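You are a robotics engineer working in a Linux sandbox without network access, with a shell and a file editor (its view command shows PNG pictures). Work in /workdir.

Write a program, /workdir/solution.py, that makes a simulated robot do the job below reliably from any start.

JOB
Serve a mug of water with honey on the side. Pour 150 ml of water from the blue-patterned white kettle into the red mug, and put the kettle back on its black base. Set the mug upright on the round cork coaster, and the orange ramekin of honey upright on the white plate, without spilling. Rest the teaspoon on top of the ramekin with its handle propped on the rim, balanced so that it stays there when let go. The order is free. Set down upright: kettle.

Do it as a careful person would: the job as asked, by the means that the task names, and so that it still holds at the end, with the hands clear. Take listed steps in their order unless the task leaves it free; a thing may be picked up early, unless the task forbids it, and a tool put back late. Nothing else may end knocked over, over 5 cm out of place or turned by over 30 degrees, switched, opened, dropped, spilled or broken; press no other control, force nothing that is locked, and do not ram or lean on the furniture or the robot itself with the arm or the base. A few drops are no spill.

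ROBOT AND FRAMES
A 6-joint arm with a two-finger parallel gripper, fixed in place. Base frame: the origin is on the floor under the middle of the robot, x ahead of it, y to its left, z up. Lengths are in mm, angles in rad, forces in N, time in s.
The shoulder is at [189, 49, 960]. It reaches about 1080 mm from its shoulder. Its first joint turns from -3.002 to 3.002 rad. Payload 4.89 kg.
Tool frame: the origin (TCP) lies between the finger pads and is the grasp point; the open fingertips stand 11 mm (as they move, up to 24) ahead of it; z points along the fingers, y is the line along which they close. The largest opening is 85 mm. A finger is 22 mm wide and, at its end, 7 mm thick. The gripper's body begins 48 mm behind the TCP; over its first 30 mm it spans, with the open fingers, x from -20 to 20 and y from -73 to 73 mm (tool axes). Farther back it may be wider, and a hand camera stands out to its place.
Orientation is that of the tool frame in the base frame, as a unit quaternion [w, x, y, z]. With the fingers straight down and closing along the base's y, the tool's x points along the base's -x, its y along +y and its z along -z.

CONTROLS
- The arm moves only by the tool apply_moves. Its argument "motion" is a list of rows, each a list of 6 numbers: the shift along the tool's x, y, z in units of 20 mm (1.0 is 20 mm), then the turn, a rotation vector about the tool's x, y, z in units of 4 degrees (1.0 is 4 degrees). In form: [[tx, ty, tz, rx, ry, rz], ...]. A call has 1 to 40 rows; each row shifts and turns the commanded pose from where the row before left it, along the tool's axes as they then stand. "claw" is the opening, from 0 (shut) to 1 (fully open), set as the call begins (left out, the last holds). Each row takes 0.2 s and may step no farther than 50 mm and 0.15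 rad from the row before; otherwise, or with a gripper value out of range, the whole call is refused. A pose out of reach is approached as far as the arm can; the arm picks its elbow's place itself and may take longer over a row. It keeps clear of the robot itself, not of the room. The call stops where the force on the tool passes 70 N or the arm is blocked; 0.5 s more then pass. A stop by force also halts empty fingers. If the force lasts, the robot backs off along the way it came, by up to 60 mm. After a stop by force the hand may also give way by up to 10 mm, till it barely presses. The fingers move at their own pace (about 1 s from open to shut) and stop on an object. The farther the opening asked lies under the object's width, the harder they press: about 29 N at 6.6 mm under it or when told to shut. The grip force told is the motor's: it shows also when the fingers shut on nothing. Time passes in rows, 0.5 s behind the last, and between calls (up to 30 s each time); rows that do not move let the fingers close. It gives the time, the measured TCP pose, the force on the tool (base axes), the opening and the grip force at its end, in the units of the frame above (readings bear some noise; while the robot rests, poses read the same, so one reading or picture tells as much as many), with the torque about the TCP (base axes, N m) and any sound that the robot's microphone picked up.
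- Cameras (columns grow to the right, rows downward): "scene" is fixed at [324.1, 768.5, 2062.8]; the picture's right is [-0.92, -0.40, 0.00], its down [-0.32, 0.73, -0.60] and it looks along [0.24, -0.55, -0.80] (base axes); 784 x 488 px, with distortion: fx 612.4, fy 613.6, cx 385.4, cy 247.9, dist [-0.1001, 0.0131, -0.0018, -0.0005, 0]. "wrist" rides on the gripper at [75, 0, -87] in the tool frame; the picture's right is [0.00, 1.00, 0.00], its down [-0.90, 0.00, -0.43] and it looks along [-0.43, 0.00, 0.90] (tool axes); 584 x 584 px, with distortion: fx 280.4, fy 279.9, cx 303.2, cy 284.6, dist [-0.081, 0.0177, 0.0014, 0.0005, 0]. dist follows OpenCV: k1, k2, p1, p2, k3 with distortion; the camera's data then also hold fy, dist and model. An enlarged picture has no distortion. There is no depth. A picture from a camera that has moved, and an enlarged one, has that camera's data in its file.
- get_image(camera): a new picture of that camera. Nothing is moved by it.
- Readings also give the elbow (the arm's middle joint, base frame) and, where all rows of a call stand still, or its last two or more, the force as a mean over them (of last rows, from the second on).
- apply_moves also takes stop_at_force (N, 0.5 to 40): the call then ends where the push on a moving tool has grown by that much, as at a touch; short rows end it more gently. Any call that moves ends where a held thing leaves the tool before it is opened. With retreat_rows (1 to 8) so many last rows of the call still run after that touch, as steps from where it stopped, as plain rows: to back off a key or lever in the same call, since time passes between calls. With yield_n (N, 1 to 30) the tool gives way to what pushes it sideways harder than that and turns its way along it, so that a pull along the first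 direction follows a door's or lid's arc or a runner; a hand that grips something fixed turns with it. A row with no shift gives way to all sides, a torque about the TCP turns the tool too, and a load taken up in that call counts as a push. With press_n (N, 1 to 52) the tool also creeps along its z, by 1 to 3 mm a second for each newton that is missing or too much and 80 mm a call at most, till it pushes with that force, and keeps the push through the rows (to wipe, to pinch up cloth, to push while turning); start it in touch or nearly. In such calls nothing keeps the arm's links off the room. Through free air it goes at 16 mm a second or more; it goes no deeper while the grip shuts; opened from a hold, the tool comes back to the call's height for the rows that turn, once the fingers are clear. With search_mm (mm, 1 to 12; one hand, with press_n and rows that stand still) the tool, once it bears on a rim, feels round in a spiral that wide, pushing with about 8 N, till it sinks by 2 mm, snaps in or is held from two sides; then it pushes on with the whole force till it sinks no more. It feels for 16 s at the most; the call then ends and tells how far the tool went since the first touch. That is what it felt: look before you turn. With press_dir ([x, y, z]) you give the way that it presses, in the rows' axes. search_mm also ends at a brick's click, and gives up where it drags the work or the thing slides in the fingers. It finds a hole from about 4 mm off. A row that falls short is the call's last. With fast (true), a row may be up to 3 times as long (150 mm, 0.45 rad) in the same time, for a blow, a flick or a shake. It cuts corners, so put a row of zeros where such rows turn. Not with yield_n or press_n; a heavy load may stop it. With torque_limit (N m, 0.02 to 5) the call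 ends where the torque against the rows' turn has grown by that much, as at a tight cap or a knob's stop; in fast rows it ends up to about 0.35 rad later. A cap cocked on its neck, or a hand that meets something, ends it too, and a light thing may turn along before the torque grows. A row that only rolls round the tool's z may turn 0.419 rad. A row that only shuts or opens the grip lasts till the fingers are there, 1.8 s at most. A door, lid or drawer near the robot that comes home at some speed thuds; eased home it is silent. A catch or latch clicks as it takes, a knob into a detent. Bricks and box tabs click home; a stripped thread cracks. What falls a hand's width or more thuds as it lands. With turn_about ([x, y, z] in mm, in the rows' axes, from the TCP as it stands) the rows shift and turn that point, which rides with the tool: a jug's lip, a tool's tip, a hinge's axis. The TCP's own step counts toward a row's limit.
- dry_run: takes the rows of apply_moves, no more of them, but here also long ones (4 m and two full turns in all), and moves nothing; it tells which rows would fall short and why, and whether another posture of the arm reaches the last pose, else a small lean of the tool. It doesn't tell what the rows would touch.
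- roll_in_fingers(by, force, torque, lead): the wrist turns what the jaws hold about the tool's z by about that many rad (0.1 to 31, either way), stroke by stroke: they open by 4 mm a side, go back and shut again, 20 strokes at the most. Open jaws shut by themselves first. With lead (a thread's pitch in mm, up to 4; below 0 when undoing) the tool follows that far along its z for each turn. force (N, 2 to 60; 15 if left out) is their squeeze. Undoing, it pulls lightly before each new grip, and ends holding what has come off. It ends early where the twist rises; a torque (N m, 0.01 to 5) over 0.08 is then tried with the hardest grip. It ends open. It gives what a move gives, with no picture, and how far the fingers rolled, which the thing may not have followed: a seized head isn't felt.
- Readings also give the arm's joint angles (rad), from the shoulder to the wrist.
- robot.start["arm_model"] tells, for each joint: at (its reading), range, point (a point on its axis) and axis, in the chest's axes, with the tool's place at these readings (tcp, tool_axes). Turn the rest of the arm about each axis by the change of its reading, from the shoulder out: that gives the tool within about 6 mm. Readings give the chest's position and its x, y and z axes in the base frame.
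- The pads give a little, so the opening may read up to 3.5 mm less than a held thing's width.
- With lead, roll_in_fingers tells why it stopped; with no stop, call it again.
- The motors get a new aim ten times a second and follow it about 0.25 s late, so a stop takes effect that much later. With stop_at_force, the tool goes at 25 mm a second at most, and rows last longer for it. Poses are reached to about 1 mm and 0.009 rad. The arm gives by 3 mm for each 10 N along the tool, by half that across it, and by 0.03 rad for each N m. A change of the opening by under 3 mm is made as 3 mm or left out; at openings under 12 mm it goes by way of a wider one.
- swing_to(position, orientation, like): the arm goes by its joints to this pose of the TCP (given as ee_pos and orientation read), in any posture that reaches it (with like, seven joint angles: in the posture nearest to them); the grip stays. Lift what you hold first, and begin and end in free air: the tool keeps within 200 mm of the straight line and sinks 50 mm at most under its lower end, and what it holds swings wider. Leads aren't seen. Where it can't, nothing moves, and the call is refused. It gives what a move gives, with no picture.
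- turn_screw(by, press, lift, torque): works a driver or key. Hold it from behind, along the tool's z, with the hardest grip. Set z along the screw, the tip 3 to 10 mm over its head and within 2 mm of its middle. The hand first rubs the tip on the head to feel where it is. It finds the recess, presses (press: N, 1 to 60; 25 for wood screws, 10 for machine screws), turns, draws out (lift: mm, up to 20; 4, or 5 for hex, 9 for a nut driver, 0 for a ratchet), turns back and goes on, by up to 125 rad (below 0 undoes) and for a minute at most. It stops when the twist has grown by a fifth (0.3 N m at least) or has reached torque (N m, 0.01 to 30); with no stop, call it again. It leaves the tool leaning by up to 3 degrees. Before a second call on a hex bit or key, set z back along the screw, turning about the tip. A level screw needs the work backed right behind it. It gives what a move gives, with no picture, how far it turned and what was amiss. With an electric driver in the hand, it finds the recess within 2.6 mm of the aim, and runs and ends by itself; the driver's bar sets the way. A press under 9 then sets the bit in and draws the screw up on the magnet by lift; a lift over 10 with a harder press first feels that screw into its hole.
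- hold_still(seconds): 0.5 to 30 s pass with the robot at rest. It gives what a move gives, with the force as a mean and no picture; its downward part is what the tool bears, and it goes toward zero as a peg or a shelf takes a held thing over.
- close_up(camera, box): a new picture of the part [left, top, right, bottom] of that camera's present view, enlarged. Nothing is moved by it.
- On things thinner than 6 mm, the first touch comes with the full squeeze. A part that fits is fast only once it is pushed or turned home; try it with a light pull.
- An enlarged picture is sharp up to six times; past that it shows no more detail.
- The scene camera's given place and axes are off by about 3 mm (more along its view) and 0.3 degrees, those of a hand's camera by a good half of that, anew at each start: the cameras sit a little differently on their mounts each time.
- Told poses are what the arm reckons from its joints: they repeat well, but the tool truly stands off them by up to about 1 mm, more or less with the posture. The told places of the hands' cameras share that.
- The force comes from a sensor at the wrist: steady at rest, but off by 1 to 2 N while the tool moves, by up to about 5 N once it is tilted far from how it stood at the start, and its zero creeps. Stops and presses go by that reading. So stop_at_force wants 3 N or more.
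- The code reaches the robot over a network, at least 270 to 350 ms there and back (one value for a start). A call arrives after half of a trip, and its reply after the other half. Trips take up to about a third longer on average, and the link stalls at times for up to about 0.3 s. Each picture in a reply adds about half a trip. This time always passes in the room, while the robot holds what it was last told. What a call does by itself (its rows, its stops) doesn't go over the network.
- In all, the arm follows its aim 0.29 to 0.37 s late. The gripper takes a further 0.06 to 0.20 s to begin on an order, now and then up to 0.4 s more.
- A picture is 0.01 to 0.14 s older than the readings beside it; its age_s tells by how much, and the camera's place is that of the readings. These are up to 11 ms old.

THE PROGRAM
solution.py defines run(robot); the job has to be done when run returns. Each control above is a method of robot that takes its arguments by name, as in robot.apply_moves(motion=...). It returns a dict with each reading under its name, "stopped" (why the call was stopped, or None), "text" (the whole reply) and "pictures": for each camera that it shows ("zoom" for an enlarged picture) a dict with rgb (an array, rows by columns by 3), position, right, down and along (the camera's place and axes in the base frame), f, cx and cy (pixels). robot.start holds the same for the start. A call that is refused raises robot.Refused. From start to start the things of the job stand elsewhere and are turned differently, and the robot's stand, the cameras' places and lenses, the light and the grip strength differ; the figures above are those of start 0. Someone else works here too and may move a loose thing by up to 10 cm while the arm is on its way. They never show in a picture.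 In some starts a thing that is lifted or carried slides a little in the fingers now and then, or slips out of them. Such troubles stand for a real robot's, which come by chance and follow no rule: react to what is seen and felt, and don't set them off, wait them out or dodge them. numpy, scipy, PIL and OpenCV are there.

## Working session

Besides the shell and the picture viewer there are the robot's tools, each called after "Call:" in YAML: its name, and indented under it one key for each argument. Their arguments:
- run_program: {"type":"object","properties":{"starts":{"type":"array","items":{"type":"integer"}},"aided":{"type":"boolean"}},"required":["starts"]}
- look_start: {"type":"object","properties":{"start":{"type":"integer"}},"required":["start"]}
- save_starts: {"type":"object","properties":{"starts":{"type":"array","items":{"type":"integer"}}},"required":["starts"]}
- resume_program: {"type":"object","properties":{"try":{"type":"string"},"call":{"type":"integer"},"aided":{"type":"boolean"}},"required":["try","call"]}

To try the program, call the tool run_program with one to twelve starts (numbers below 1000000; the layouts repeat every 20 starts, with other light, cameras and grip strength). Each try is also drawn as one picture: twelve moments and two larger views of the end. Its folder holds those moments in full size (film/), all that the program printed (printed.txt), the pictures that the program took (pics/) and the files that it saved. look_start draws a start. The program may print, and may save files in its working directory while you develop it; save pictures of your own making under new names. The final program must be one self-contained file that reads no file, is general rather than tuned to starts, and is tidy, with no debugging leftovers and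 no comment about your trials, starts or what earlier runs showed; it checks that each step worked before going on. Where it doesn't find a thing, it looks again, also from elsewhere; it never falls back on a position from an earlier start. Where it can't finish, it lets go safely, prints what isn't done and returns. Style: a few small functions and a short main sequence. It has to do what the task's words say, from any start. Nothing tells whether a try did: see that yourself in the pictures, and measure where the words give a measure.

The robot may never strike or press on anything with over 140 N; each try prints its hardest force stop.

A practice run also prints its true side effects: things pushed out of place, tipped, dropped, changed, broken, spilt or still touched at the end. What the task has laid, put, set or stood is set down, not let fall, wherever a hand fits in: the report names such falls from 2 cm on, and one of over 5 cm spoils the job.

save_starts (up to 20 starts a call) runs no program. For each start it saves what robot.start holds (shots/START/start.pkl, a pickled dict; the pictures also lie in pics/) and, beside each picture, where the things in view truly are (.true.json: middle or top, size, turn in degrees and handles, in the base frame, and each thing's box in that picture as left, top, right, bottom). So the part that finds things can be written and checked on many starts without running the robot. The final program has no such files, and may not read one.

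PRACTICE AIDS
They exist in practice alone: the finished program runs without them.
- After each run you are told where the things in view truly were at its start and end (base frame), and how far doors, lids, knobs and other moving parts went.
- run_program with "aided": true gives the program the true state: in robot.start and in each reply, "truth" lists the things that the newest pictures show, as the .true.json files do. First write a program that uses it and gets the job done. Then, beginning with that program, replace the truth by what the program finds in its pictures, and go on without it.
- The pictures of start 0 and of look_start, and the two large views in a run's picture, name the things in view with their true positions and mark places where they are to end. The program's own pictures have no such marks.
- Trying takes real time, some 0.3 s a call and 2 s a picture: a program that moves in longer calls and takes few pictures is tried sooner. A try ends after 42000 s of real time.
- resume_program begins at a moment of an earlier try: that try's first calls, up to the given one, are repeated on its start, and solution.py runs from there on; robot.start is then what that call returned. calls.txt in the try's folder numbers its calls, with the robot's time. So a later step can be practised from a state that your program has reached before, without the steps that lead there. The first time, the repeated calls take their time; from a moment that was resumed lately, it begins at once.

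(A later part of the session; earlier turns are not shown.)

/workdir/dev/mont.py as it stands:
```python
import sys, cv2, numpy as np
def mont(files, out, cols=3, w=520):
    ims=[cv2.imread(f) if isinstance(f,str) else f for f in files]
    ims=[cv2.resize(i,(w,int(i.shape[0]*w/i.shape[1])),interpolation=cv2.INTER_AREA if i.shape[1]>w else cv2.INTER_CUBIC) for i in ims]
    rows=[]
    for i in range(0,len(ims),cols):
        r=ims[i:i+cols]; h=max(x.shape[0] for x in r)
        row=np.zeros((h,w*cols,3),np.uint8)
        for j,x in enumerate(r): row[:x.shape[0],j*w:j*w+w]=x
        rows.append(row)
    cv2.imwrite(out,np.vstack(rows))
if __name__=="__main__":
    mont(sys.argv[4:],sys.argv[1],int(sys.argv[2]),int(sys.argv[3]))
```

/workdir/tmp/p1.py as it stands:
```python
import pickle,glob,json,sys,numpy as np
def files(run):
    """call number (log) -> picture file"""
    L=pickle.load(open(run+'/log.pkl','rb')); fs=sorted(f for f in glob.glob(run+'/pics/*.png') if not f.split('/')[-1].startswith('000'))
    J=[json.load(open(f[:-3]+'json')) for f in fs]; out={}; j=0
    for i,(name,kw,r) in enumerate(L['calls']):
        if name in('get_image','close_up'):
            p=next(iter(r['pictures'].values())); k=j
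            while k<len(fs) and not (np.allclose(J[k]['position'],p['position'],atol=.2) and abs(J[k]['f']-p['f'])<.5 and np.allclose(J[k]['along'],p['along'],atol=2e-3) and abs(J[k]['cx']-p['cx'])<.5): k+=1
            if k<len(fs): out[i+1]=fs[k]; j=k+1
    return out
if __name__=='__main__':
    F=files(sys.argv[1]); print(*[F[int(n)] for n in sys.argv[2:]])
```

Call:
run_program:
  starts: [1000,1001,1006,1008,1009,1010,1011,1017,1002,1013,1015,1019]

```text
start 1000: the program ran to its end; ended at 516 s after 263 calls; force stops 0; side effects: none; picture: runs/023_start1000/film.png
truly, at the start (base frame, mm): ceramic kettle middle [1028.0, -39.0, 1020.0], turned -143.0 degrees; mug middle [597.0, 351.0, 962.0], turned 81.0 degrees; cork coaster middle [509.0, 55.0, 918.0], turned 27.0 degrees; ramekin middle [555.0, -141.0, 936.0], turned -142.0 degrees; side plate middle [594.0, -349.0, 927.0], turned 59.0 degrees; teaspoon middle [453.0, -101.0, 919.0], turned 147.0 degrees; cake fork middle [431.0, 177.0, 919.0], turned -45.0 degrees
truly, at the end (base frame, mm): ceramic kettle middle [1027.0, -40.0, 1020.0], turned -142.0 degrees; mug middle [515.0, 68.0, 967.0], turned 65.0 degrees; cork coaster middle [509.0, 55.0, 918.0], turned 27.0 degrees; ramekin middle [590.0, -354.0, 941.0], turned -165.0 degrees; side plate middle [594.0, -349.0, 927.0], turned 59.0 degrees; teaspoon middle [599.0, -362.0, 965.0], turned 56.0 degrees; cake fork middle [431.0, 177.0, 919.0], turned -45.0 degrees
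truly, parts that move: sink light switch turns from 0 (shut) to 40 (open) degrees: 40 at the start, 40 to 40 on the way, 40 at the end; pan drawer slides from 0 (shut) to 450 (open) mm: 0 at the start, 0 to 0 on the way, 0 at the end; kettle lid turns from 0 (shut) to 82 (open) degrees: -0 at the start, -0 to -0 on the way, -0 at the end; kettle switch turns from 0 (shut) to 14 (open) degrees: -0 at the start, -0 to -0 on the way, -0 at the end
The mug holds 0 ml
The mug holds 72 ml
The mug holds 149 ml
Trouble: the spoon is not in the hand
Done

start 1001: the program ran to its end; ended at 512 s after 285 calls; force stops 0; side effects: none; picture: runs/023_start1001/film.png
truly, at the start (base frame, mm): ceramic kettle middle [1064.0, -75.0, 1020.0], turned -143.0 degrees; mug middle [684.0, 39.0, 962.0], turned -11.0 degrees; cork coaster middle [504.0, 11.0, 918.0], turned -83.0 degrees; ramekin middle [608.0, -105.0, 936.0], turned 168.0 degrees; side plate middle [751.0, -360.0, 927.0], turned -81.0 degrees; teaspoon middle [578.0, -237.0, 919.0], turned 23.0 degrees; cake fork middle [467.0, 142.0, 919.0], turned -45.0 degrees
truly, at the end (base frame, mm): ceramic kettle middle [1067.0, -75.0, 1020.0], turned -143.0 degrees; mug middle [523.0, 7.0, 967.0], turned -13.0 degrees; cork coaster middle [504.0, 11.0, 918.0], turned -83.0 degrees; ramekin middle [752.0, -361.0, 941.0], turned 93.0 degrees; side plate middle [751.0, -360.0, 927.0], turned -81.0 degrees; teaspoon middle [752.0, -375.0, 962.0], turned -178.0 degrees; cake fork middle [467.0, 142.0, 919.0], turned -45.0 degrees
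truly, parts that move: kettle lid turns from 0 (shut) to 82 (open) degrees: -0 at the start, -0 to -0 on the way, -0 at the end; sink light switch turns from 0 (shut) to 40 (open) degrees: 40 at the start, 40 to 40 on the way, 40 at the end; pan drawer slides from 0 (shut) to 450 (open) mm: 0 at the start, 0 to 0 on the way, 0 at the end; kettle switch turns from 0 (shut) to 14 (open) degrees: -0 at the start, -0 to -0 on the way, -0 at the end
The mug holds 0 ml
The mug holds 82 ml
The mug holds 156 ml
Trouble: the arm fell short: stopped in row 9: the held thing left the tool; the commanded pose is now the measured one
Trouble: the arm fell short: stopped in row 6: the arm was blocked; the commanded pose is now the measured one
Trouble: the arm fell short: stopped in row 2: the arm was blocked; the commanded pose is now the measured one
Trouble: the arm fell short: stopped in row 2: the arm was blocked; the commanded pose is now the measured one
Done

start 1006: the program ran to its end; ended at 434 s after 228 calls; force stops 0; side effects: none; picture: runs/023_start1006/film.png
truly, at the start (base frame, mm): ceramic kettle middle [1064.0, -75.0, 1020.0], turned -143.0 degrees; mug middle [769.0, 303.0, 962.0], turned 124.0 degrees; cork coaster middle [622.0, -8.0, 918.0], turned -134.0 degrees; ramekin middle [774.0, -165.0, 936.0], turned 145.0 degrees; side plate middle [628.0, -359.0, 927.0], turned 60.0 degrees; teaspoon middle [448.0, -266.0, 919.0], turned -136.0 degrees
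truly, at the end (base frame, mm): ceramic kettle middle [1066.0, -75.0, 1020.0], turned -139.0 degrees; mug middle [617.0, 8.0, 968.0], turned 105.0 degrees; cork coaster middle [622.0, -8.0, 918.0], turned -134.0 degrees; ramekin middle [628.0, -359.0, 941.0], turned 123.0 degrees; side plate middle [628.0, -359.0, 927.0], turned 60.0 degrees; teaspoon middle [618.0, -364.0, 965.0], turned -62.0 degrees; cake fork middle [467.0, 142.0, 919.0], turned -45.0 degrees
truly, parts that move: sink light switch turns from 0 (shut) to 40 (open) degrees: 40 at the start, 40 to 40 on the way, 40 at the end; kettle lid turns from 0 (shut) to 82 (open) degrees: -0 at the start, -0 to -0 on the way, -0 at the end
The mug holds 0 ml
The mug holds 93 ml
The mug holds 148 ml
Done

start 1008: the program ran to its end; ended at 654 s after 331 calls; force stops 0; side effects: none; picture: runs/023_start1008/film.png
truly, at the start (base frame, mm): ceramic kettle middle [1028.0, -39.0, 1020.0], turned -143.0 degrees; mug middle [671.0, 312.0, 962.0], turned 156.0 degrees; cork coaster middle [554.0, 20.0, 918.0], turned -28.0 degrees; ramekin middle [672.0, -182.0, 936.0], turned 54.0 degrees; side plate middle [652.0, -414.0, 927.0], turned -107.0 degrees; teaspoon middle [484.0, -200.0, 919.0], turned -155.0 degrees; cake fork middle [431.0, 177.0, 919.0], turned -45.0 degrees
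truly, at the end (base frame, mm): ceramic kettle middle [1035.0, -41.0, 1021.0], turned -141.0 degrees; mug middle [537.0, 32.0, 968.0], turned 135.0 degrees; cork coaster middle [554.0, 20.0, 918.0], turned -28.0 degrees; ramekin middle [651.0, -412.0, 941.0], turned 63.0 degrees; side plate middle [652.0, -414.0, 927.0], turned -107.0 degrees; teaspoon middle [641.0, -415.0, 965.0], turned -65.0 degrees; cake fork middle [431.0, 177.0, 919.0], turned -45.0 degrees
truly, parts that move: sink light switch turns from 0 (shut) to 40 (open) degrees: 40 at the start, 40 to 40 on the way, 40 at the end; kettle lid turns from 0 (shut) to 82 (open) degrees: -0 at the start, -0 to -0 on the way, -0 at the end; pan drawer slides from 0 (shut) to 450 (open) mm: 0 at the start, 0 to 0 on the way, 0 at the end
The mug holds 0 ml
The mug holds 30 ml
Trouble: the arm fell short: None
The mug holds 29 ml
The mug holds 138 ml
The mug holds 154 ml
Done

start 1009: the program ran to its end; ended at 624 s after 321 calls; force stops 0; side effects: none; picture: runs/023_start1009/film.png
truly, at the start (base frame, mm): ceramic kettle middle [1099.0, -39.0, 1020.0], turned -143.0 degrees; mug middle [685.0, 375.0, 962.0], turned -44.0 degrees; cork coaster middle [710.0, 89.0, 918.0], turned 6.0 degrees; ramekin middle [776.0, -33.0, 936.0], turned -15.0 degrees; side plate middle [746.0, -340.0, 927.0], turned -122.0 degrees; teaspoon middle [627.0, -129.0, 919.0], turned 45.0 degrees
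truly, at the end (base frame, mm): ceramic kettle middle [1099.0, -41.0, 1020.0], turned -137.0 degrees; mug middle [715.0, 74.0, 968.0], turned -71.0 degrees; cork coaster middle [710.0, 89.0, 918.0], turned 6.0 degrees; ramekin middle [746.0, -340.0, 941.0], turned -39.0 degrees; side plate middle [746.0, -340.0, 927.0], turned -122.0 degrees; teaspoon middle [755.0, -333.0, 965.0], turned 124.0 degrees; cake fork middle [502.0, 177.0, 919.0], turned -45.0 degrees
truly, parts that move: sink light switch turns from 0 (shut) to 40 (open) degrees: 40 at the start, 40 to 40 on the way, 40 at the end; kettle lid turns from 0 (shut) to 82 (open) degrees: -0 at the start, -0 to -0 on the way, -0 at the end
The mug holds 0 ml
The mug holds 85 ml
The mug holds 134 ml
The mug holds 163 ml
Done

start 1010: the program ran to its end; ended at 364 s after 174 calls; force stops 0; side effects: teaspoon lies in ramekin, not on its rim; picture: runs/023_start1010/film.png
truly, at the start (base frame, mm): ceramic kettle middle [1064.0, 67.0, 1020.0], turned -143.0 degrees; mug middle [775.0, 251.0, 962.0], turned 156.0 degrees; cork coaster middle [590.0, 216.0, 918.0], turned 43.0 degrees; ramekin middle [492.0, -58.0, 936.0], turned 92.0 degrees; side plate middle [692.0, -290.0, 927.0], turned 83.0 degrees; teaspoon middle [734.0, -106.0, 919.0], turned 33.0 degrees; cake fork middle [467.0, 283.0, 919.0], turned -45.0 degrees
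truly, at the end (base frame, mm): ceramic kettle middle [826.0, 168.0, 1004.0], turned -85.0 degrees; mug middle [573.0, 213.0, 968.0], turned -164.0 degrees; kettle base top [1069.0, 71.0, 932.0], turned -135.0 degrees; cork coaster middle [590.0, 216.0, 918.0], turned 43.0 degrees; ramekin middle [692.0, -292.0, 941.0], turned 109.0 degrees; side plate middle [692.0, -290.0, 927.0], turned 83.0 degrees; teaspoon middle [734.0, -106.0, 919.0], turned 33.0 degrees; sink light switch middle [905.0, -369.0, 1107.0], turned to 40.0 degrees (shut 0.0, open 40.0); kettle lid middle [827.0, 172.0, 1097.0], turned to -0.0 degrees (shut 0.0, open 82.0)
truly, parts that move: kettle lid turns from 0 (shut) to 82 (open) degrees: -0 at the start, -0 to -0 on the way, -0 at the end; sink light switch turns from 0 (shut) to 40 (open) degrees: 40 at the start, 40 to 40 on the way, 40 at the end; faucet spout turns from -35 (shut) to 70 (open) degrees: 0 at the start, 0 to 0 on the way, 0 at the end; kettle switch turns from 0 (shut) to 14 (open) degrees: -0 at the start, -0 to -0 on the way, -0 at the end
The mug holds 0 ml
Trouble: the kettle is not in the hand
Trouble: the kettle is not in the hand
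Trouble: the kettle is not in the hand
Trouble: the kettle is not in the hand
Trouble: there is no clear way
The mug holds 0 ml
Trouble: there is no clear way
The mug holds 0 ml
Trouble: there is no clear way
Trouble: there is no clear way
Trouble: there is no clear way
Trouble: there is no clear way
Trouble: there is no clear way
Trouble: there is no clear way
Trouble: there is no clear way
Trouble: there is no clear way
Trouble: there is no clear way
Not done: water in the mug, kettle on its base; spoon on the ramekin

start 1011: the program ran to its end; ended at 498 s after 259 calls; force stops 0; side effects: none; picture: runs/023_start1011/film.png
truly, at the start (base frame, mm): ceramic kettle middle [1028.0, -39.0, 1020.0], turned -143.0 degrees; mug middle [669.0, 368.0, 962.0], turned -20.0 degrees; cork coaster middle [594.0, 7.0, 918.0], turned -102.0 degrees; ramekin middle [467.0, 53.0, 936.0], turned -47.0 degrees; side plate middle [758.0, -240.0, 927.0], turned -98.0 degrees; teaspoon middle [480.0, -114.0, 919.0], turned 91.0 degrees; cake fork middle [431.0, 177.0, 919.0], turned -45.0 degrees
truly, at the end (base frame, mm): ceramic kettle middle [1032.0, -40.0, 1020.0], turned -144.0 degrees; mug middle [603.0, -8.0, 967.0], turned -60.0 degrees; cork coaster middle [594.0, 7.0, 918.0], turned -102.0 degrees; ramekin middle [757.0, -244.0, 941.0], turned -74.0 degrees; side plate middle [758.0, -240.0, 927.0], turned -98.0 degrees; teaspoon middle [766.0, -249.0, 965.0], turned 71.0 degrees; cake fork middle [431.0, 177.0, 919.0], turned -45.0 degrees
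truly, parts that move: kettle lid turns from 0 (shut) to 82 (open) degrees: -0 at the start, -0 to -0 on the way, -0 at the end; sink light switch turns from 0 (shut) to 40 (open) degrees: 40 at the start, 40 to 40 on the way, 40 at the end; kettle switch turns from 0 (shut) to 14 (open) degrees: -0 at the start, -0 to -0 on the way, 0 at the end
The mug holds 0 ml
The mug holds 85 ml
The mug holds 156 ml
Done

start 1017: the program ran to its end; ended at 627 s after 341 calls; force stops 0; side effects: none; picture: runs/023_start1017/film.png
truly, at the start (base frame, mm): ceramic kettle middle [1028.0, -39.0, 1020.0], turned -143.0 degrees; mug middle [817.0, 196.0, 962.0], turned -55.0 degrees; cork coaster middle [537.0, 82.0, 918.0], turned -112.0 degrees; ramekin middle [704.0, 1.0, 936.0], turned 25.0 degrees; side plate middle [709.0, -305.0, 927.0], turned 67.0 degrees; teaspoon middle [539.0, -122.0, 919.0], turned 23.0 degrees; faucet spout middle [358.0, -722.0, 1248.0], turned to 0.0 degrees (shut -35.0, open 70.0)
truly, at the end (base frame, mm): ceramic kettle middle [1032.0, -42.0, 1020.0], turned -142.0 degrees; mug middle [548.0, 68.0, 967.0], turned -57.0 degrees; cork coaster middle [537.0, 82.0, 918.0], turned -112.0 degrees; ramekin middle [711.0, -305.0, 941.0], turned -1.0 degrees; side plate middle [709.0, -305.0, 927.0], turned 67.0 degrees; teaspoon middle [713.0, -315.0, 965.0], turned 5.0 degrees; cake fork middle [431.0, 177.0, 919.0], turned -45.0 degrees
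truly, parts that move: faucet spout turns from -35 (shut) to 70 (open) degrees: 0 at the start, 0 to 0 on the way, 0 at the end; kettle lid turns from 0 (shut) to 82 (open) degrees: -0 at the start, -0 to -0 on the way, -0 at the end; sink light switch turns from 0 (shut) to 40 (open) degrees: 40 at the start, 40 to 40 on the way, 40 at the end; kettle switch turns from 0 (shut) to 14 (open) degrees: -0 at the start, -0 to -0 on the way, -0 at the end
Trouble: the mug has moved
The mug holds 0 ml
The mug holds 64 ml
The mug holds 128 ml
The mug holds 147 ml
Done

start 1002: the program ran to its end; ended at 454 s after 238 calls; force stops 0; side effects: none; picture: runs/023_start1002/film.png
truly, at the start (base frame, mm): ceramic kettle middle [1064.0, -4.0, 1020.0], turned -143.0 degrees; mug middle [739.0, 342.0, 962.0], turned 26.0 degrees; cork coaster middle [542.0, 3.0, 918.0], turned 44.0 degrees; ramekin middle [713.0, 144.0, 936.0], turned -50.0 degrees; side plate middle [698.0, -387.0, 927.0], turned 38.0 degrees; teaspoon middle [680.0, -206.0, 919.0], turned -61.0 degrees
truly, at the end (base frame, mm): ceramic kettle middle [1065.0, -6.0, 1020.0], turned -134.0 degrees; mug middle [559.0, 4.0, 968.0], turned -2.0 degrees; cork coaster middle [542.0, 3.0, 918.0], turned 44.0 degrees; ramekin middle [701.0, -390.0, 941.0], turned -42.0 degrees; side plate middle [698.0, -387.0, 927.0], turned 38.0 degrees; teaspoon middle [693.0, -396.0, 965.0], turned -61.0 degrees; cake fork middle [467.0, 212.0, 919.0], turned -45.0 degrees
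truly, parts that move: faucet spout turns from -35 (shut) to 70 (open) degrees: 0 at the start, 0 to 0 on the way, 0 at the end; kettle lid turns from 0 (shut) to 82 (open) degrees: -0 at the start, -0 to -0 on the way, -0 at the end; sink light switch turns from 0 (shut) to 40 (open) degrees: 40 at the start, 40 to 40 on the way, 40 at the end; kettle switch turns from 0 (shut) to 14 (open) degrees: -0 at the start, -0 to -0 on the way, 0 at the end
The mug holds 0 ml
The mug holds 67 ml
The mug holds 150 ml
Done

start 1013: the program ran to its end; ended at 481 s after 243 calls; force stops 0; side effects: none; picture: runs/023_start1013/film.png
truly, at the start (base frame, mm): ceramic kettle middle [1028.0, -40.0, 1020.0], turned -143.0 degrees; mug middle [742.0, 124.0, 962.0], turned -152.0 degrees; cork coaster middle [595.0, 16.0, 918.0], turned 21.0 degrees; ramekin middle [754.0, -93.0, 936.0], turned -75.0 degrees; side plate middle [721.0, -339.0, 927.0], turned 141.0 degrees; teaspoon middle [441.0, -223.0, 919.0], turned 0.0 degrees
truly, at the end (base frame, mm): ceramic kettle middle [1028.0, -37.0, 1020.0], turned -143.0 degrees; mug middle [577.0, 11.0, 967.0], turned -163.0 degrees; cork coaster middle [595.0, 16.0, 918.0], turned 21.0 degrees; ramekin middle [720.0, -340.0, 941.0], turned -95.0 degrees; side plate middle [721.0, -339.0, 927.0], turned 141.0 degrees; teaspoon middle [719.0, -350.0, 965.0], turned 2.0 degrees; sink light switch middle [869.0, -475.0, 1107.0], turned to 40.0 degrees (shut 0.0, open 40.0)
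truly, parts that move: kettle lid turns from 0 (shut) to 82 (open) degrees: -0 at the start, -0 to -0 on the way, -0 at the end; sink light switch turns from 0 (shut) to 40 (open) degrees: 40 at the start, 40 to 40 on the way, 40 at the end; kettle switch turns from 0 (shut) to 14 (open) degrees: -0 at the start, -0 to -0 on the way, -0 at the end
The mug holds 0 ml
The mug holds 94 ml
The mug holds 163 ml
Trouble: there is no clear way
Trouble: there is no clear way
Trouble: there is no clear way
Trouble: there is no clear way
Done

start 1015: the program ran to its end; ended at 471 s after 254 calls; force stops 0; side effects: none; picture: runs/023_start1015/film.png
truly, at the start (base frame, mm): ceramic kettle middle [1099.0, 31.0, 1020.0], turned -143.0 degrees; mug middle [762.0, 460.0, 962.0], turned 123.0 degrees; cork coaster middle [647.0, 257.0, 918.0], turned 145.0 degrees; ramekin middle [708.0, -46.0, 936.0], turned 64.0 degrees; side plate middle [793.0, -267.0, 927.0], turned 146.0 degrees; teaspoon middle [593.0, -181.0, 919.0], turned -26.0 degrees
truly, at the end (base frame, mm): ceramic kettle middle [1104.0, 28.0, 1020.0], turned -130.0 degrees; mug middle [642.0, 273.0, 967.0], turned 112.0 degrees; cork coaster middle [647.0, 257.0, 918.0], turned 145.0 degrees; ramekin middle [793.0, -268.0, 941.0], turned 51.0 degrees; side plate middle [793.0, -267.0, 927.0], turned 146.0 degrees; teaspoon middle [780.0, -265.0, 965.0], turned -110.0 degrees; cake fork middle [502.0, 248.0, 919.0], turned -45.0 degrees
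truly, parts that move: kettle lid turns from 0 (shut) to 82 (open) degrees: -0 at the start, -0 to -0 on the way, -0 at the end; kettle switch turns from 0 (shut) to 14 (open) degrees: -0 at the start, -0 to -0 on the way, 0 at the end; sink light switch turns from 0 (shut) to 40 (open) degrees: 40 at the start, 40 to 40 on the way, 40 at the end
The mug holds 0 ml
The mug holds 43 ml
The mug holds 150 ml
Trouble: the arm fell short: stopped in row 8: the held thing left the tool; the commanded pose is now the measured one
Done

start 1019: the program ran to its end; ended at 750 s after 393 calls; force stops 0; side effects: none; picture: runs/023_start1019/film.png
truly, at the start (base frame, mm): ceramic kettle middle [1099.0, 31.0, 1020.0], turned -143.0 degrees; mug middle [908.0, 285.0, 962.0], turned 134.0 degrees; cork coaster middle [566.0, 76.0, 918.0], turned -144.0 degrees; ramekin middle [847.0, 132.0, 936.0], turned -160.0 degrees; side plate middle [706.0, -58.0, 927.0], turned -105.0 degrees; teaspoon middle [464.0, -117.0, 919.0], turned 72.0 degrees
truly, at the end (base frame, mm): ceramic kettle middle [1106.0, 32.0, 1020.0], turned -125.0 degrees; mug middle [558.0, 92.0, 968.0], turned 124.0 degrees; cork coaster middle [566.0, 76.0, 918.0], turned -144.0 degrees; ramekin middle [706.0, -63.0, 941.0], turned -175.0 degrees; side plate middle [706.0, -58.0, 927.0], turned -105.0 degrees; teaspoon middle [716.0, -71.0, 965.0], turned 54.0 degrees; cake fork middle [502.0, 248.0, 919.0], turned -45.0 degrees
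truly, parts that move: kettle lid turns from 0 (shut) to 82 (open) degrees: -0 at the start, -0 to -0 on the way, -0 at the end; kettle switch turns from 0 (shut) to 14 (open) degrees: -0 at the start, -0 to -0 on the way, 0 at the end; sink light switch turns from 0 (shut) to 40 (open) degrees: 40 at the start, 40 to 40 on the way, 40 at the end
The mug holds 0 ml
The mug holds 0 ml
The mug holds 108 ml
The mug holds 137 ml
The mug holds 142 ml
Done
```

```bash
cd /workdir; awk '$1>=76 && $1<=135' runs/023_start1010/log.txt | cut -c1-220
```

```text
 77 149.8 kettle [ 795.6  197.  1070.3] tilt 59.0 pitch 59.0 beta 105.4 tcp [-122.6    7.6   99.5] phi 66.9 psi 0.1 lean 0.8 gap 19.1 agree 0.99 
 77 149.8 sharp pitch 59.67 side 0.8 
 79 152.1 kettle [ 795.8  196.3 1070.7] tilt 59.5 pitch 59.5 beta 106.7 tcp [-122.6    8.3   99.1] phi 68.9 psi -1.3 lean 0.9 gap 18.1 agree 0.99 
 79 152.1 sharp pitch 60.24 side 0.5 
 82 156.8       load 1162.8 roll 136.69
 83 156.8 kettle [ 795.3  204.1 1079.6] tilt 65.1 pitch 65.1 beta 105.5 tcp [-122.9    8.3   97.2] phi 71.6 psi -0.3 lean 0.5 gap 16.0 agree 0.98 
 83 156.8 sharp pitch 64.76 side 0.8 
 84 159.9       load 1126.1 roll 136.23
 85 165.8       load 1126.1 roll 136.23
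 86 165.8 kettle [ 795.4  201.9 1080.5] tilt 66.1 pitch 66.1 beta 105.0 tcp [-123.     8.3   96.7] phi 70.1 psi -0.2 lean -0.2 gap 16.0 agree 0.99 
 86 165.8 sharp pitch 64.76 side 0.8 
 86 165.8 BRIM 64.76
 86 165.8 == return_kettle wall 1112 []
 86 165.8 == right_kettle wall 1112 []
 88 169.6 kettle [ 795.7  201.1 1064.5] tilt 50.0 pitch 50.0 beta 106.3 tcp [-123.1    8.2   97.1] phi 61.6 psi -0.9 lean 1.1 gap 20.4 agree 0.99 
 88 169.6 sharp pitch 50.62 side 0.4 
 90 173.1 kettle [ 791.2  216.3 1046.8] tilt 37.7 pitch 37.7 beta 105.0 tcp [-122.4    8.1   95.3] phi 49.0 psi -0.1 lean 0.0 gap 26.5 agree 0.97 
 92 176.8 kettle [ 780.3  246.6 1039.6] tilt 20.5 pitch 20.5 beta 105.5 tcp [-121.6    7.5   93.6] phi 41.3 psi -0.9 lean -0.1 gap 30.9 agree 0.97 
 94 180.4 kettle [ 770.4  280.  1041.1] tilt 1.4 pitch 1.3 beta 106.7 tcp [-120.7    7.5   91.7] phi 38.2 psi -1.8 lean -0.5 gap 32.8 agree 0.94 
 94 180.4 == peek wall 1344 ['base', 0.0, 215.0]
 96 184.9 kettle [ 921.4  200.8 1011.8] tilt 1.1 pitch 1.0 beta 89.7 tcp [-120.4    6.6   91.9] phi 36.7 psi -2.3 lean -0.5 gap 34.0 agree 0.92 
 97 184.9 spot base 130 score 0.43 [1066.9   71.5  915. ] 
 99 191.9 kettle [1073.6   43.1  962.5] tilt 6.7 pitch 4.4 beta 22.3 tcp [-122.     5.3   91.5] phi 34.6 psi 14.3 lean -2.6 gap 36.8 agree 0.89 
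101 196.0 kettle None 467 
101 196.0 kettle None 467 
101 196.0 Trouble: the kettle is not in the hand
101 196.0 == return_kettle wall 1406 []
101 196.0 == right_kettle wall 1406 []
101 196.0 == peek wall 1406 ['base', 0.0, 215.0]
103 202.8 kettle [ 843.5  179.4 1026.5] tilt 3.8 pitch 2.3 beta 94.0 tcp [-120.4    4.    89.4] phi 32.5 psi -6.7 lean -4.0 gap 37.2 agree 0.91 
104 202.8 spot base 130 score 0.41 [1065.5   70.7  915. ] 
106 210.0 kettle [1086.1   39.1  966.5] tilt 3.4 pitch 1.1 beta 25.9 tcp [-120.8    4.8   90.5] phi 32.8 psi 11.0 lean -2.3 gap 37.6 agree 0.90 
108 214.1 kettle None 217 
108 214.1 kettle None 217 
108 214.1 Trouble: the kettle is not in the hand
108 214.1 == return_kettle wall 1478 []
108 214.1 == right_kettle wall 1478 []
108 214.1 == peek wall 1478 ['base', 0.0, 215.0]
110 220.8 kettle None 169 
110 220.8 kettle None 169 
110 220.8 Trouble: the kettle is not in the hand
110 220.8 == return_kettle wall 1504 []
110 220.8 == right_kettle wall 1504 []
110 220.8 == peek wall 1504 ['base', 0.0, 215.0]
112 223.6 kettle None 167 
112 223.6 kettle None 167 
112 223.6 Trouble: the kettle is not in the hand
112 223.6 == set_down wall 1515 []
113 234.2     apply_moves  None [855.8, 57.9, 1023.9] F [-2.0, -4.8, -12.4] gap 38.0 20.7 []
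114 236.5     apply_moves STOP stopped in row 7: the force on the tool changed by as much as was asked; the commanded pose now lies on the row's line, as far along as the tool got [856.2, 57.3, 1016.5] F [-1.8, -5.4, -10
116 240.6 == bring_mug wall 1576 []
118 246.4 spot coaster 140 score 0.81 [585.5 217.1 915. ] 
118 246.4 Trouble: there is no clear way
120 258.6 == bring_mug wall 1652 []
122 261.3 spot coaster 140 score 0.74 [589.  218.1 915. ] 
124 264.0 spot mug 140 score 1.00 [736.2 405.3 915. ] 
124 264.0 == measure wall 1679 []
127 265.8 spot mug 8 score 1.00 [736.5 405.9 915. ] 
127 265.8 WATER 0.0 view 57.7
127 265.8 The mug holds 0 ml
127 265.8 == take_kettle wall 1691 []
130 270.3 kettle [827.7 178.3 914.8] tilt 0.3 pitch -0.3 beta 23.5 tcp [-335.2 -102.5  218.5] phi -89.7 psi 66.3 lean 30.3 gap 54.8 agree 0.99 
130 270.3 spot_kettle (array([827.7, 178.3, 931. ]), np.float64(95.5))
130 270.3 Trouble: there is no clear way
130 270.3 == bring_mug wall 1715 []
132 277.5 spot coaster 140 score 0.76 [590.3 218.4 915. ] 
134 281.4 spot mug 140 score 1.00 [736.7 406.  915. ] 
134 281.4 == pick_up wall 1762 ['mug']
```

```bash
cd /workdir; for s in 1001 1008 1013; do echo "#### $s"; grep -B9 -A4 "Trouble" runs/023_start$s/log.txt | cut -c1-250; done
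```

```text
#### 1001
241 439.7    spoon 5 0.71 
241 439.7 spot spoon 30 score 0.71 [ 578.1 -237.2  915. ] 
244 443.9    spoon 6 0.61 
245 443.9    spoon 5 0.78 
245 443.9 spot spoon 6 score 0.78 [ 577.6 -236.7  915. ] 
246 448.1     apply_moves  None [570.9, -222.1, 950.0] F [-0.3, 0.1, 0.9] gap 20.0 0.1 []
247 450.8     apply_moves STOP stopped in row 9: the force on the tool changed by as much as was asked; the commanded pose now lies on the row's line, as far along as the tool got [570.6, -222.0, 938.9] F [-0.6, 0.1, 0.7] gap 20.0 0.0 []
249 454.1     apply_moves  None [571.1, -222.5, 941.4] F [-0.2, -0.1, 0.8] gap 6.4 27.9 []
250 456.7     apply_moves STOP stopped in row 9: the held thing left the tool; the commanded pose is now the measured one [570.9, -222.0, 1006.6] F [-0.6, 0.2, 0.3] gap 0.0 22.7 []
250 456.7 Trouble: the arm fell short: stopped in row 9: the held thing left the tool; the commanded pose is now the measured one
252 460.7 == serve wall 4906 ['spoon', 'ramekin']
254 463.3 spot ramekin 140 score 1.00 [ 751.4 -361.5  920. ] 
254 463.3 == pick_up wall 4912 ['spoon']
257 466.4    spoon 70 0.17 
--
273 490.3 spot ramekin 10 score 0.88 [ 750.9 -361.4  920. ] 
274 492.5 == set_down wall 4975 []
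275 497.8     apply_moves STOP stopped in row 22: the force on the tool changed by as much as was asked; the commanded pose now lies on the row's line, as far along as the tool got [751.0, -355.6, 984.9] F [-0.2, 0.3, 1.4] gap 6.4 27.9 []
279 503.6 spot ramekin 12 score 0.85 [ 750.9 -362.1  920. ] 
280 503.6    spoon 25 0.46 
281 503.6    spoon 5 0.62 
281 503.6 spot spoon 25 score 0.62 [ 750.9 -375.1  961. ] 
281 503.6 lies_on spoon ramekin True
282 507.1     apply_moves STOP stopped in row 6: the arm was blocked; the commanded pose is now the measured one [691.1, -280.4, 1110.9] F [-0.4, 0.1, 0.3] gap 20.0 0.0 []
282 507.1 Trouble: the arm fell short: stopped in row 6: the arm was blocked; the commanded pose is now the measured one
283 508.4     apply_moves STOP stopped in row 2: the arm was blocked; the commanded pose is now the measured one [686.4, -273.2, 1111.7] F [-0.2, -0.2, 0.2] gap 20.0 0.0 []
283 508.4 Trouble: the arm fell short: stopped in row 2: the arm was blocked; the commanded pose is now the measured one
284 509.7     apply_moves STOP stopped in row 2: the arm was blocked; the commanded pose is now the measured one [682.5, -267.9, 1110.1] F [-0.6, 0.3, 0.1] gap 20.0 0.1 []
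284 509.7 Trouble: the arm fell short: stopped in row 2: the arm was blocked; the commanded pose is now the measured one
285 512.3 Done
#### 1008
105 210.3     apply_moves  None [930.6, -106.1, 1047.7] F [1.1, -1.0, -4.7] gap 53.6 0.0 []
106 212.6     apply_moves  None [930.0, -106.1, 1046.0] F [-0.4, -0.5, -4.8] gap 35.3 30.9 []
108 216.7 kettle [1037.9  -35.5  990.5] tilt 5.4 pitch -5.4 beta 37.0 tcp [-119.4    6.8  114.6] phi 58.2 psi 1.0 lean 0.1 gap 36.1 agree 0.96 
110 220.7 kettle [ 878.9  -62.6 1026.1] tilt 20.2 pitch 20.2 beta 53.1 tcp [-119.     7.2  113.6] phi 57.3 psi -0.6 lean -0.9 gap 36.1 agree 0.97 
110 220.7 == pour wall 2893 [75.9]
110 220.7 == tilt_over_mug wall 2893 []
110 220.7 == peek wall 2893 ['mug', 20.0, 225.0]
112 228.9 kettle [ 418.   306.8 1015. ] tilt 23.2 pitch 23.2 beta 137.4 tcp [-119.3    6.8  108.8] phi 55.9 psi -3.1 lean -1.8 gap 34.6 agree 0.97 
113 228.9 spot mug 130 score 0.88 [694.3 305.3 915. ] 
114 235.6 Trouble: the arm fell short: None
114 235.6 == return_kettle wall 3075 []
114 235.6 == right_kettle wall 3075 []
116 237.7 kettle [ 734.6  145.7 1078.6] tilt 0.9 pitch 0.8 beta 107.1 tcp [-118.3    7.2  108.4] phi 53.6 psi -2.5 lean -1.0 gap 35.3 agree 0.95 
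116 237.7 == peek wall 3108 ['base', 0.0, 215.0]
#### 1013
233 461.1 == carry_to wall 4672 ['ramekin']
235 465.3 spot ramekin 10 score 0.88 [ 718.3 -340.8  920. ] 
236 467.7 == set_down wall 4688 []
237 472.5     apply_moves STOP stopped in row 19: the force on the tool changed by as much as was asked; the commanded pose now lies on the row's line, as far along as the tool got [718.6, -335.4, 987.5] F [0.8, -1.3, 1.7] gap 6.5 28.6 []
241 478.5 spot ramekin 12 score 0.84 [ 718.  -341.9  920. ] 
242 478.5    spoon 25 0.41 
243 478.5    spoon 5 0.65 
243 478.5 spot spoon 25 score 0.65 [ 717.5 -352.9  961. ] 
243 478.5 lies_on spoon ramekin True
243 478.5 Trouble: there is no clear way
243 478.5 Trouble: there is no clear way
243 478.5 Trouble: there is no clear way
243 478.5 Trouble: there is no clear way
243 478.5 Done
```

```bash
cd /workdir; awk '$1>=44 && $1<=77' runs/023_start1010/log.txt | cut -c1-200; python3 dev/mont.py tmp/a.png 3 520 $(python3 tmp/p1.py runs/023_start1010 96 99 101 103 106 108 110 112 127)
```

```text
 44  80.8 spot mug 8 score 1.00 [736.3 405.8 915. ] 
 44  80.8 WATER 0.0 view 58.0
 44  80.8 The mug holds 0 ml
 44  80.8 == take_kettle wall 182 []
 47  85.4 kettle [1070.1   75.2  930.4] tilt 0.0 pitch -0.0 beta 1.7 tcp [-512.7 -110.4  198.5] phi -90.1 psi 88.5 lean 29.9 gap 30.0 agree 0.90 
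 47  85.4 spot_kettle (array([1070.1,   75.2,  931. ]), np.float64(37.7))
 51  98.5 kettle [1069.4   69.7  930.1] tilt 0.2 pitch 0.1 beta 37.1 tcp [-123.3   98.7  119. ] phi 55.1 psi 2.7 lean 0.7 gap 54.0 agree 0.95 
 53 103.5     apply_moves  None [968.9, 1.5, 1047.0] F [-1.3, -4.6, -1.9] gap 54.0 0.0 []
 54 105.6     apply_moves  None [968.5, 1.7, 1046.2] F [-3.7, -4.2, -1.5] gap 36.3 20.6 []
 56 109.8 kettle [1055.1   63.7  967.1] tilt 6.1 pitch 6.1 beta 38.8 tcp [-121.     6.5  113.3] phi 47.2 psi 0.5 lean -0.5 gap 42.0 agree 0.90 
 58 113.8 kettle [ 915.    44.2 1002.8] tilt 19.9 pitch 19.9 beta 54.0 tcp [-120.6    7.   112.8] phi 47.4 psi -0.2 lean -0.5 gap 42.4 agree 0.93 
 58 113.8 == pour wall 281 []
 58 113.8 == tilt_over_mug wall 281 []
 58 113.8 == peek wall 281 ['mug', 20.0, 225.0]
 60 122.5 kettle [ 508.9  402.3 1018. ] tilt 23.5 pitch 23.4 beta 134.5 tcp [-121.3    5.7  108.1] phi 43.9 psi 0.4 lean -0.2 gap 41.6 agree 0.90 
 61 122.5 spot mug 130 score 0.89 [738.  404.2 915. ] 
 63 129.0 kettle [ 784.8  218.7 1081.5] tilt 20.3 pitch 20.3 beta 104.7 tcp [-120.8    5.7  107.8] phi 43.8 psi 0.3 lean 0.1 gap 41.6 agree 0.92 
 65 132.6 kettle [ 788.8  194.1 1103.7] tilt 37.9 pitch 37.9 beta 105.8 tcp [-121.3    5.9  108.5] phi 43.4 psi -1.2 lean -0.4 gap 41.6 agree 0.93 
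 67 135.5 kettle [ 797.5  196.3 1110.4] tilt 44.4 pitch 44.4 beta 104.9 tcp [-120.6    6.1  107. ] phi 46.4 psi 0.3 lean -0.1 gap 38.9 agree 0.91 
 69 139.4 kettle [ 788.1  195.9 1098.1] tilt 50.7 pitch 50.7 beta 104.9 tcp [-121.2    7.5  103.1] phi 49.2 psi -1.5 lean -1.1 gap 33.2 agree 0.95 
 69 139.4 sharp pitch 49.29 side 0.5 
 71 142.3 kettle [ 793.1  200.1 1082.7] tilt 54.3 pitch 54.3 beta 104.4 tcp [-121.9    7.1  101.8] phi 54.5 psi 0.1 lean -0.6 gap 27.9 agree 0.97 
 71 142.3 sharp pitch 54.31 side 1.1 
 73 145.0 kettle [ 790.9  203.8 1069.9] tilt 56.9 pitch 56.9 beta 105.5 tcp [-122.3    7.6  100.6] phi 59.5 psi -0.6 lean -0.3 gap 23.9 agree 0.98 
 73 145.0 sharp pitch 56.34 side 0.8 
 75 147.4 kettle [ 795.5  202.2 1070.5] tilt 58.0 pitch 58.0 beta 105.4 tcp [-122.9    7.7   99.6] phi 64.3 psi -0.7 lean 0.3 gap 21.2 agree 0.98 
 75 147.4 sharp pitch 58.13 side 0.4 
 77 149.8 kettle [ 795.6  197.  1070.3] tilt 59.0 pitch 59.0 beta 105.4 tcp [-122.6    7.6   99.5] phi 66.9 psi 0.1 lean 0.8 gap 19.1 agree 0.99 
 77 149.8 sharp pitch 59.67 side 0.8 
```

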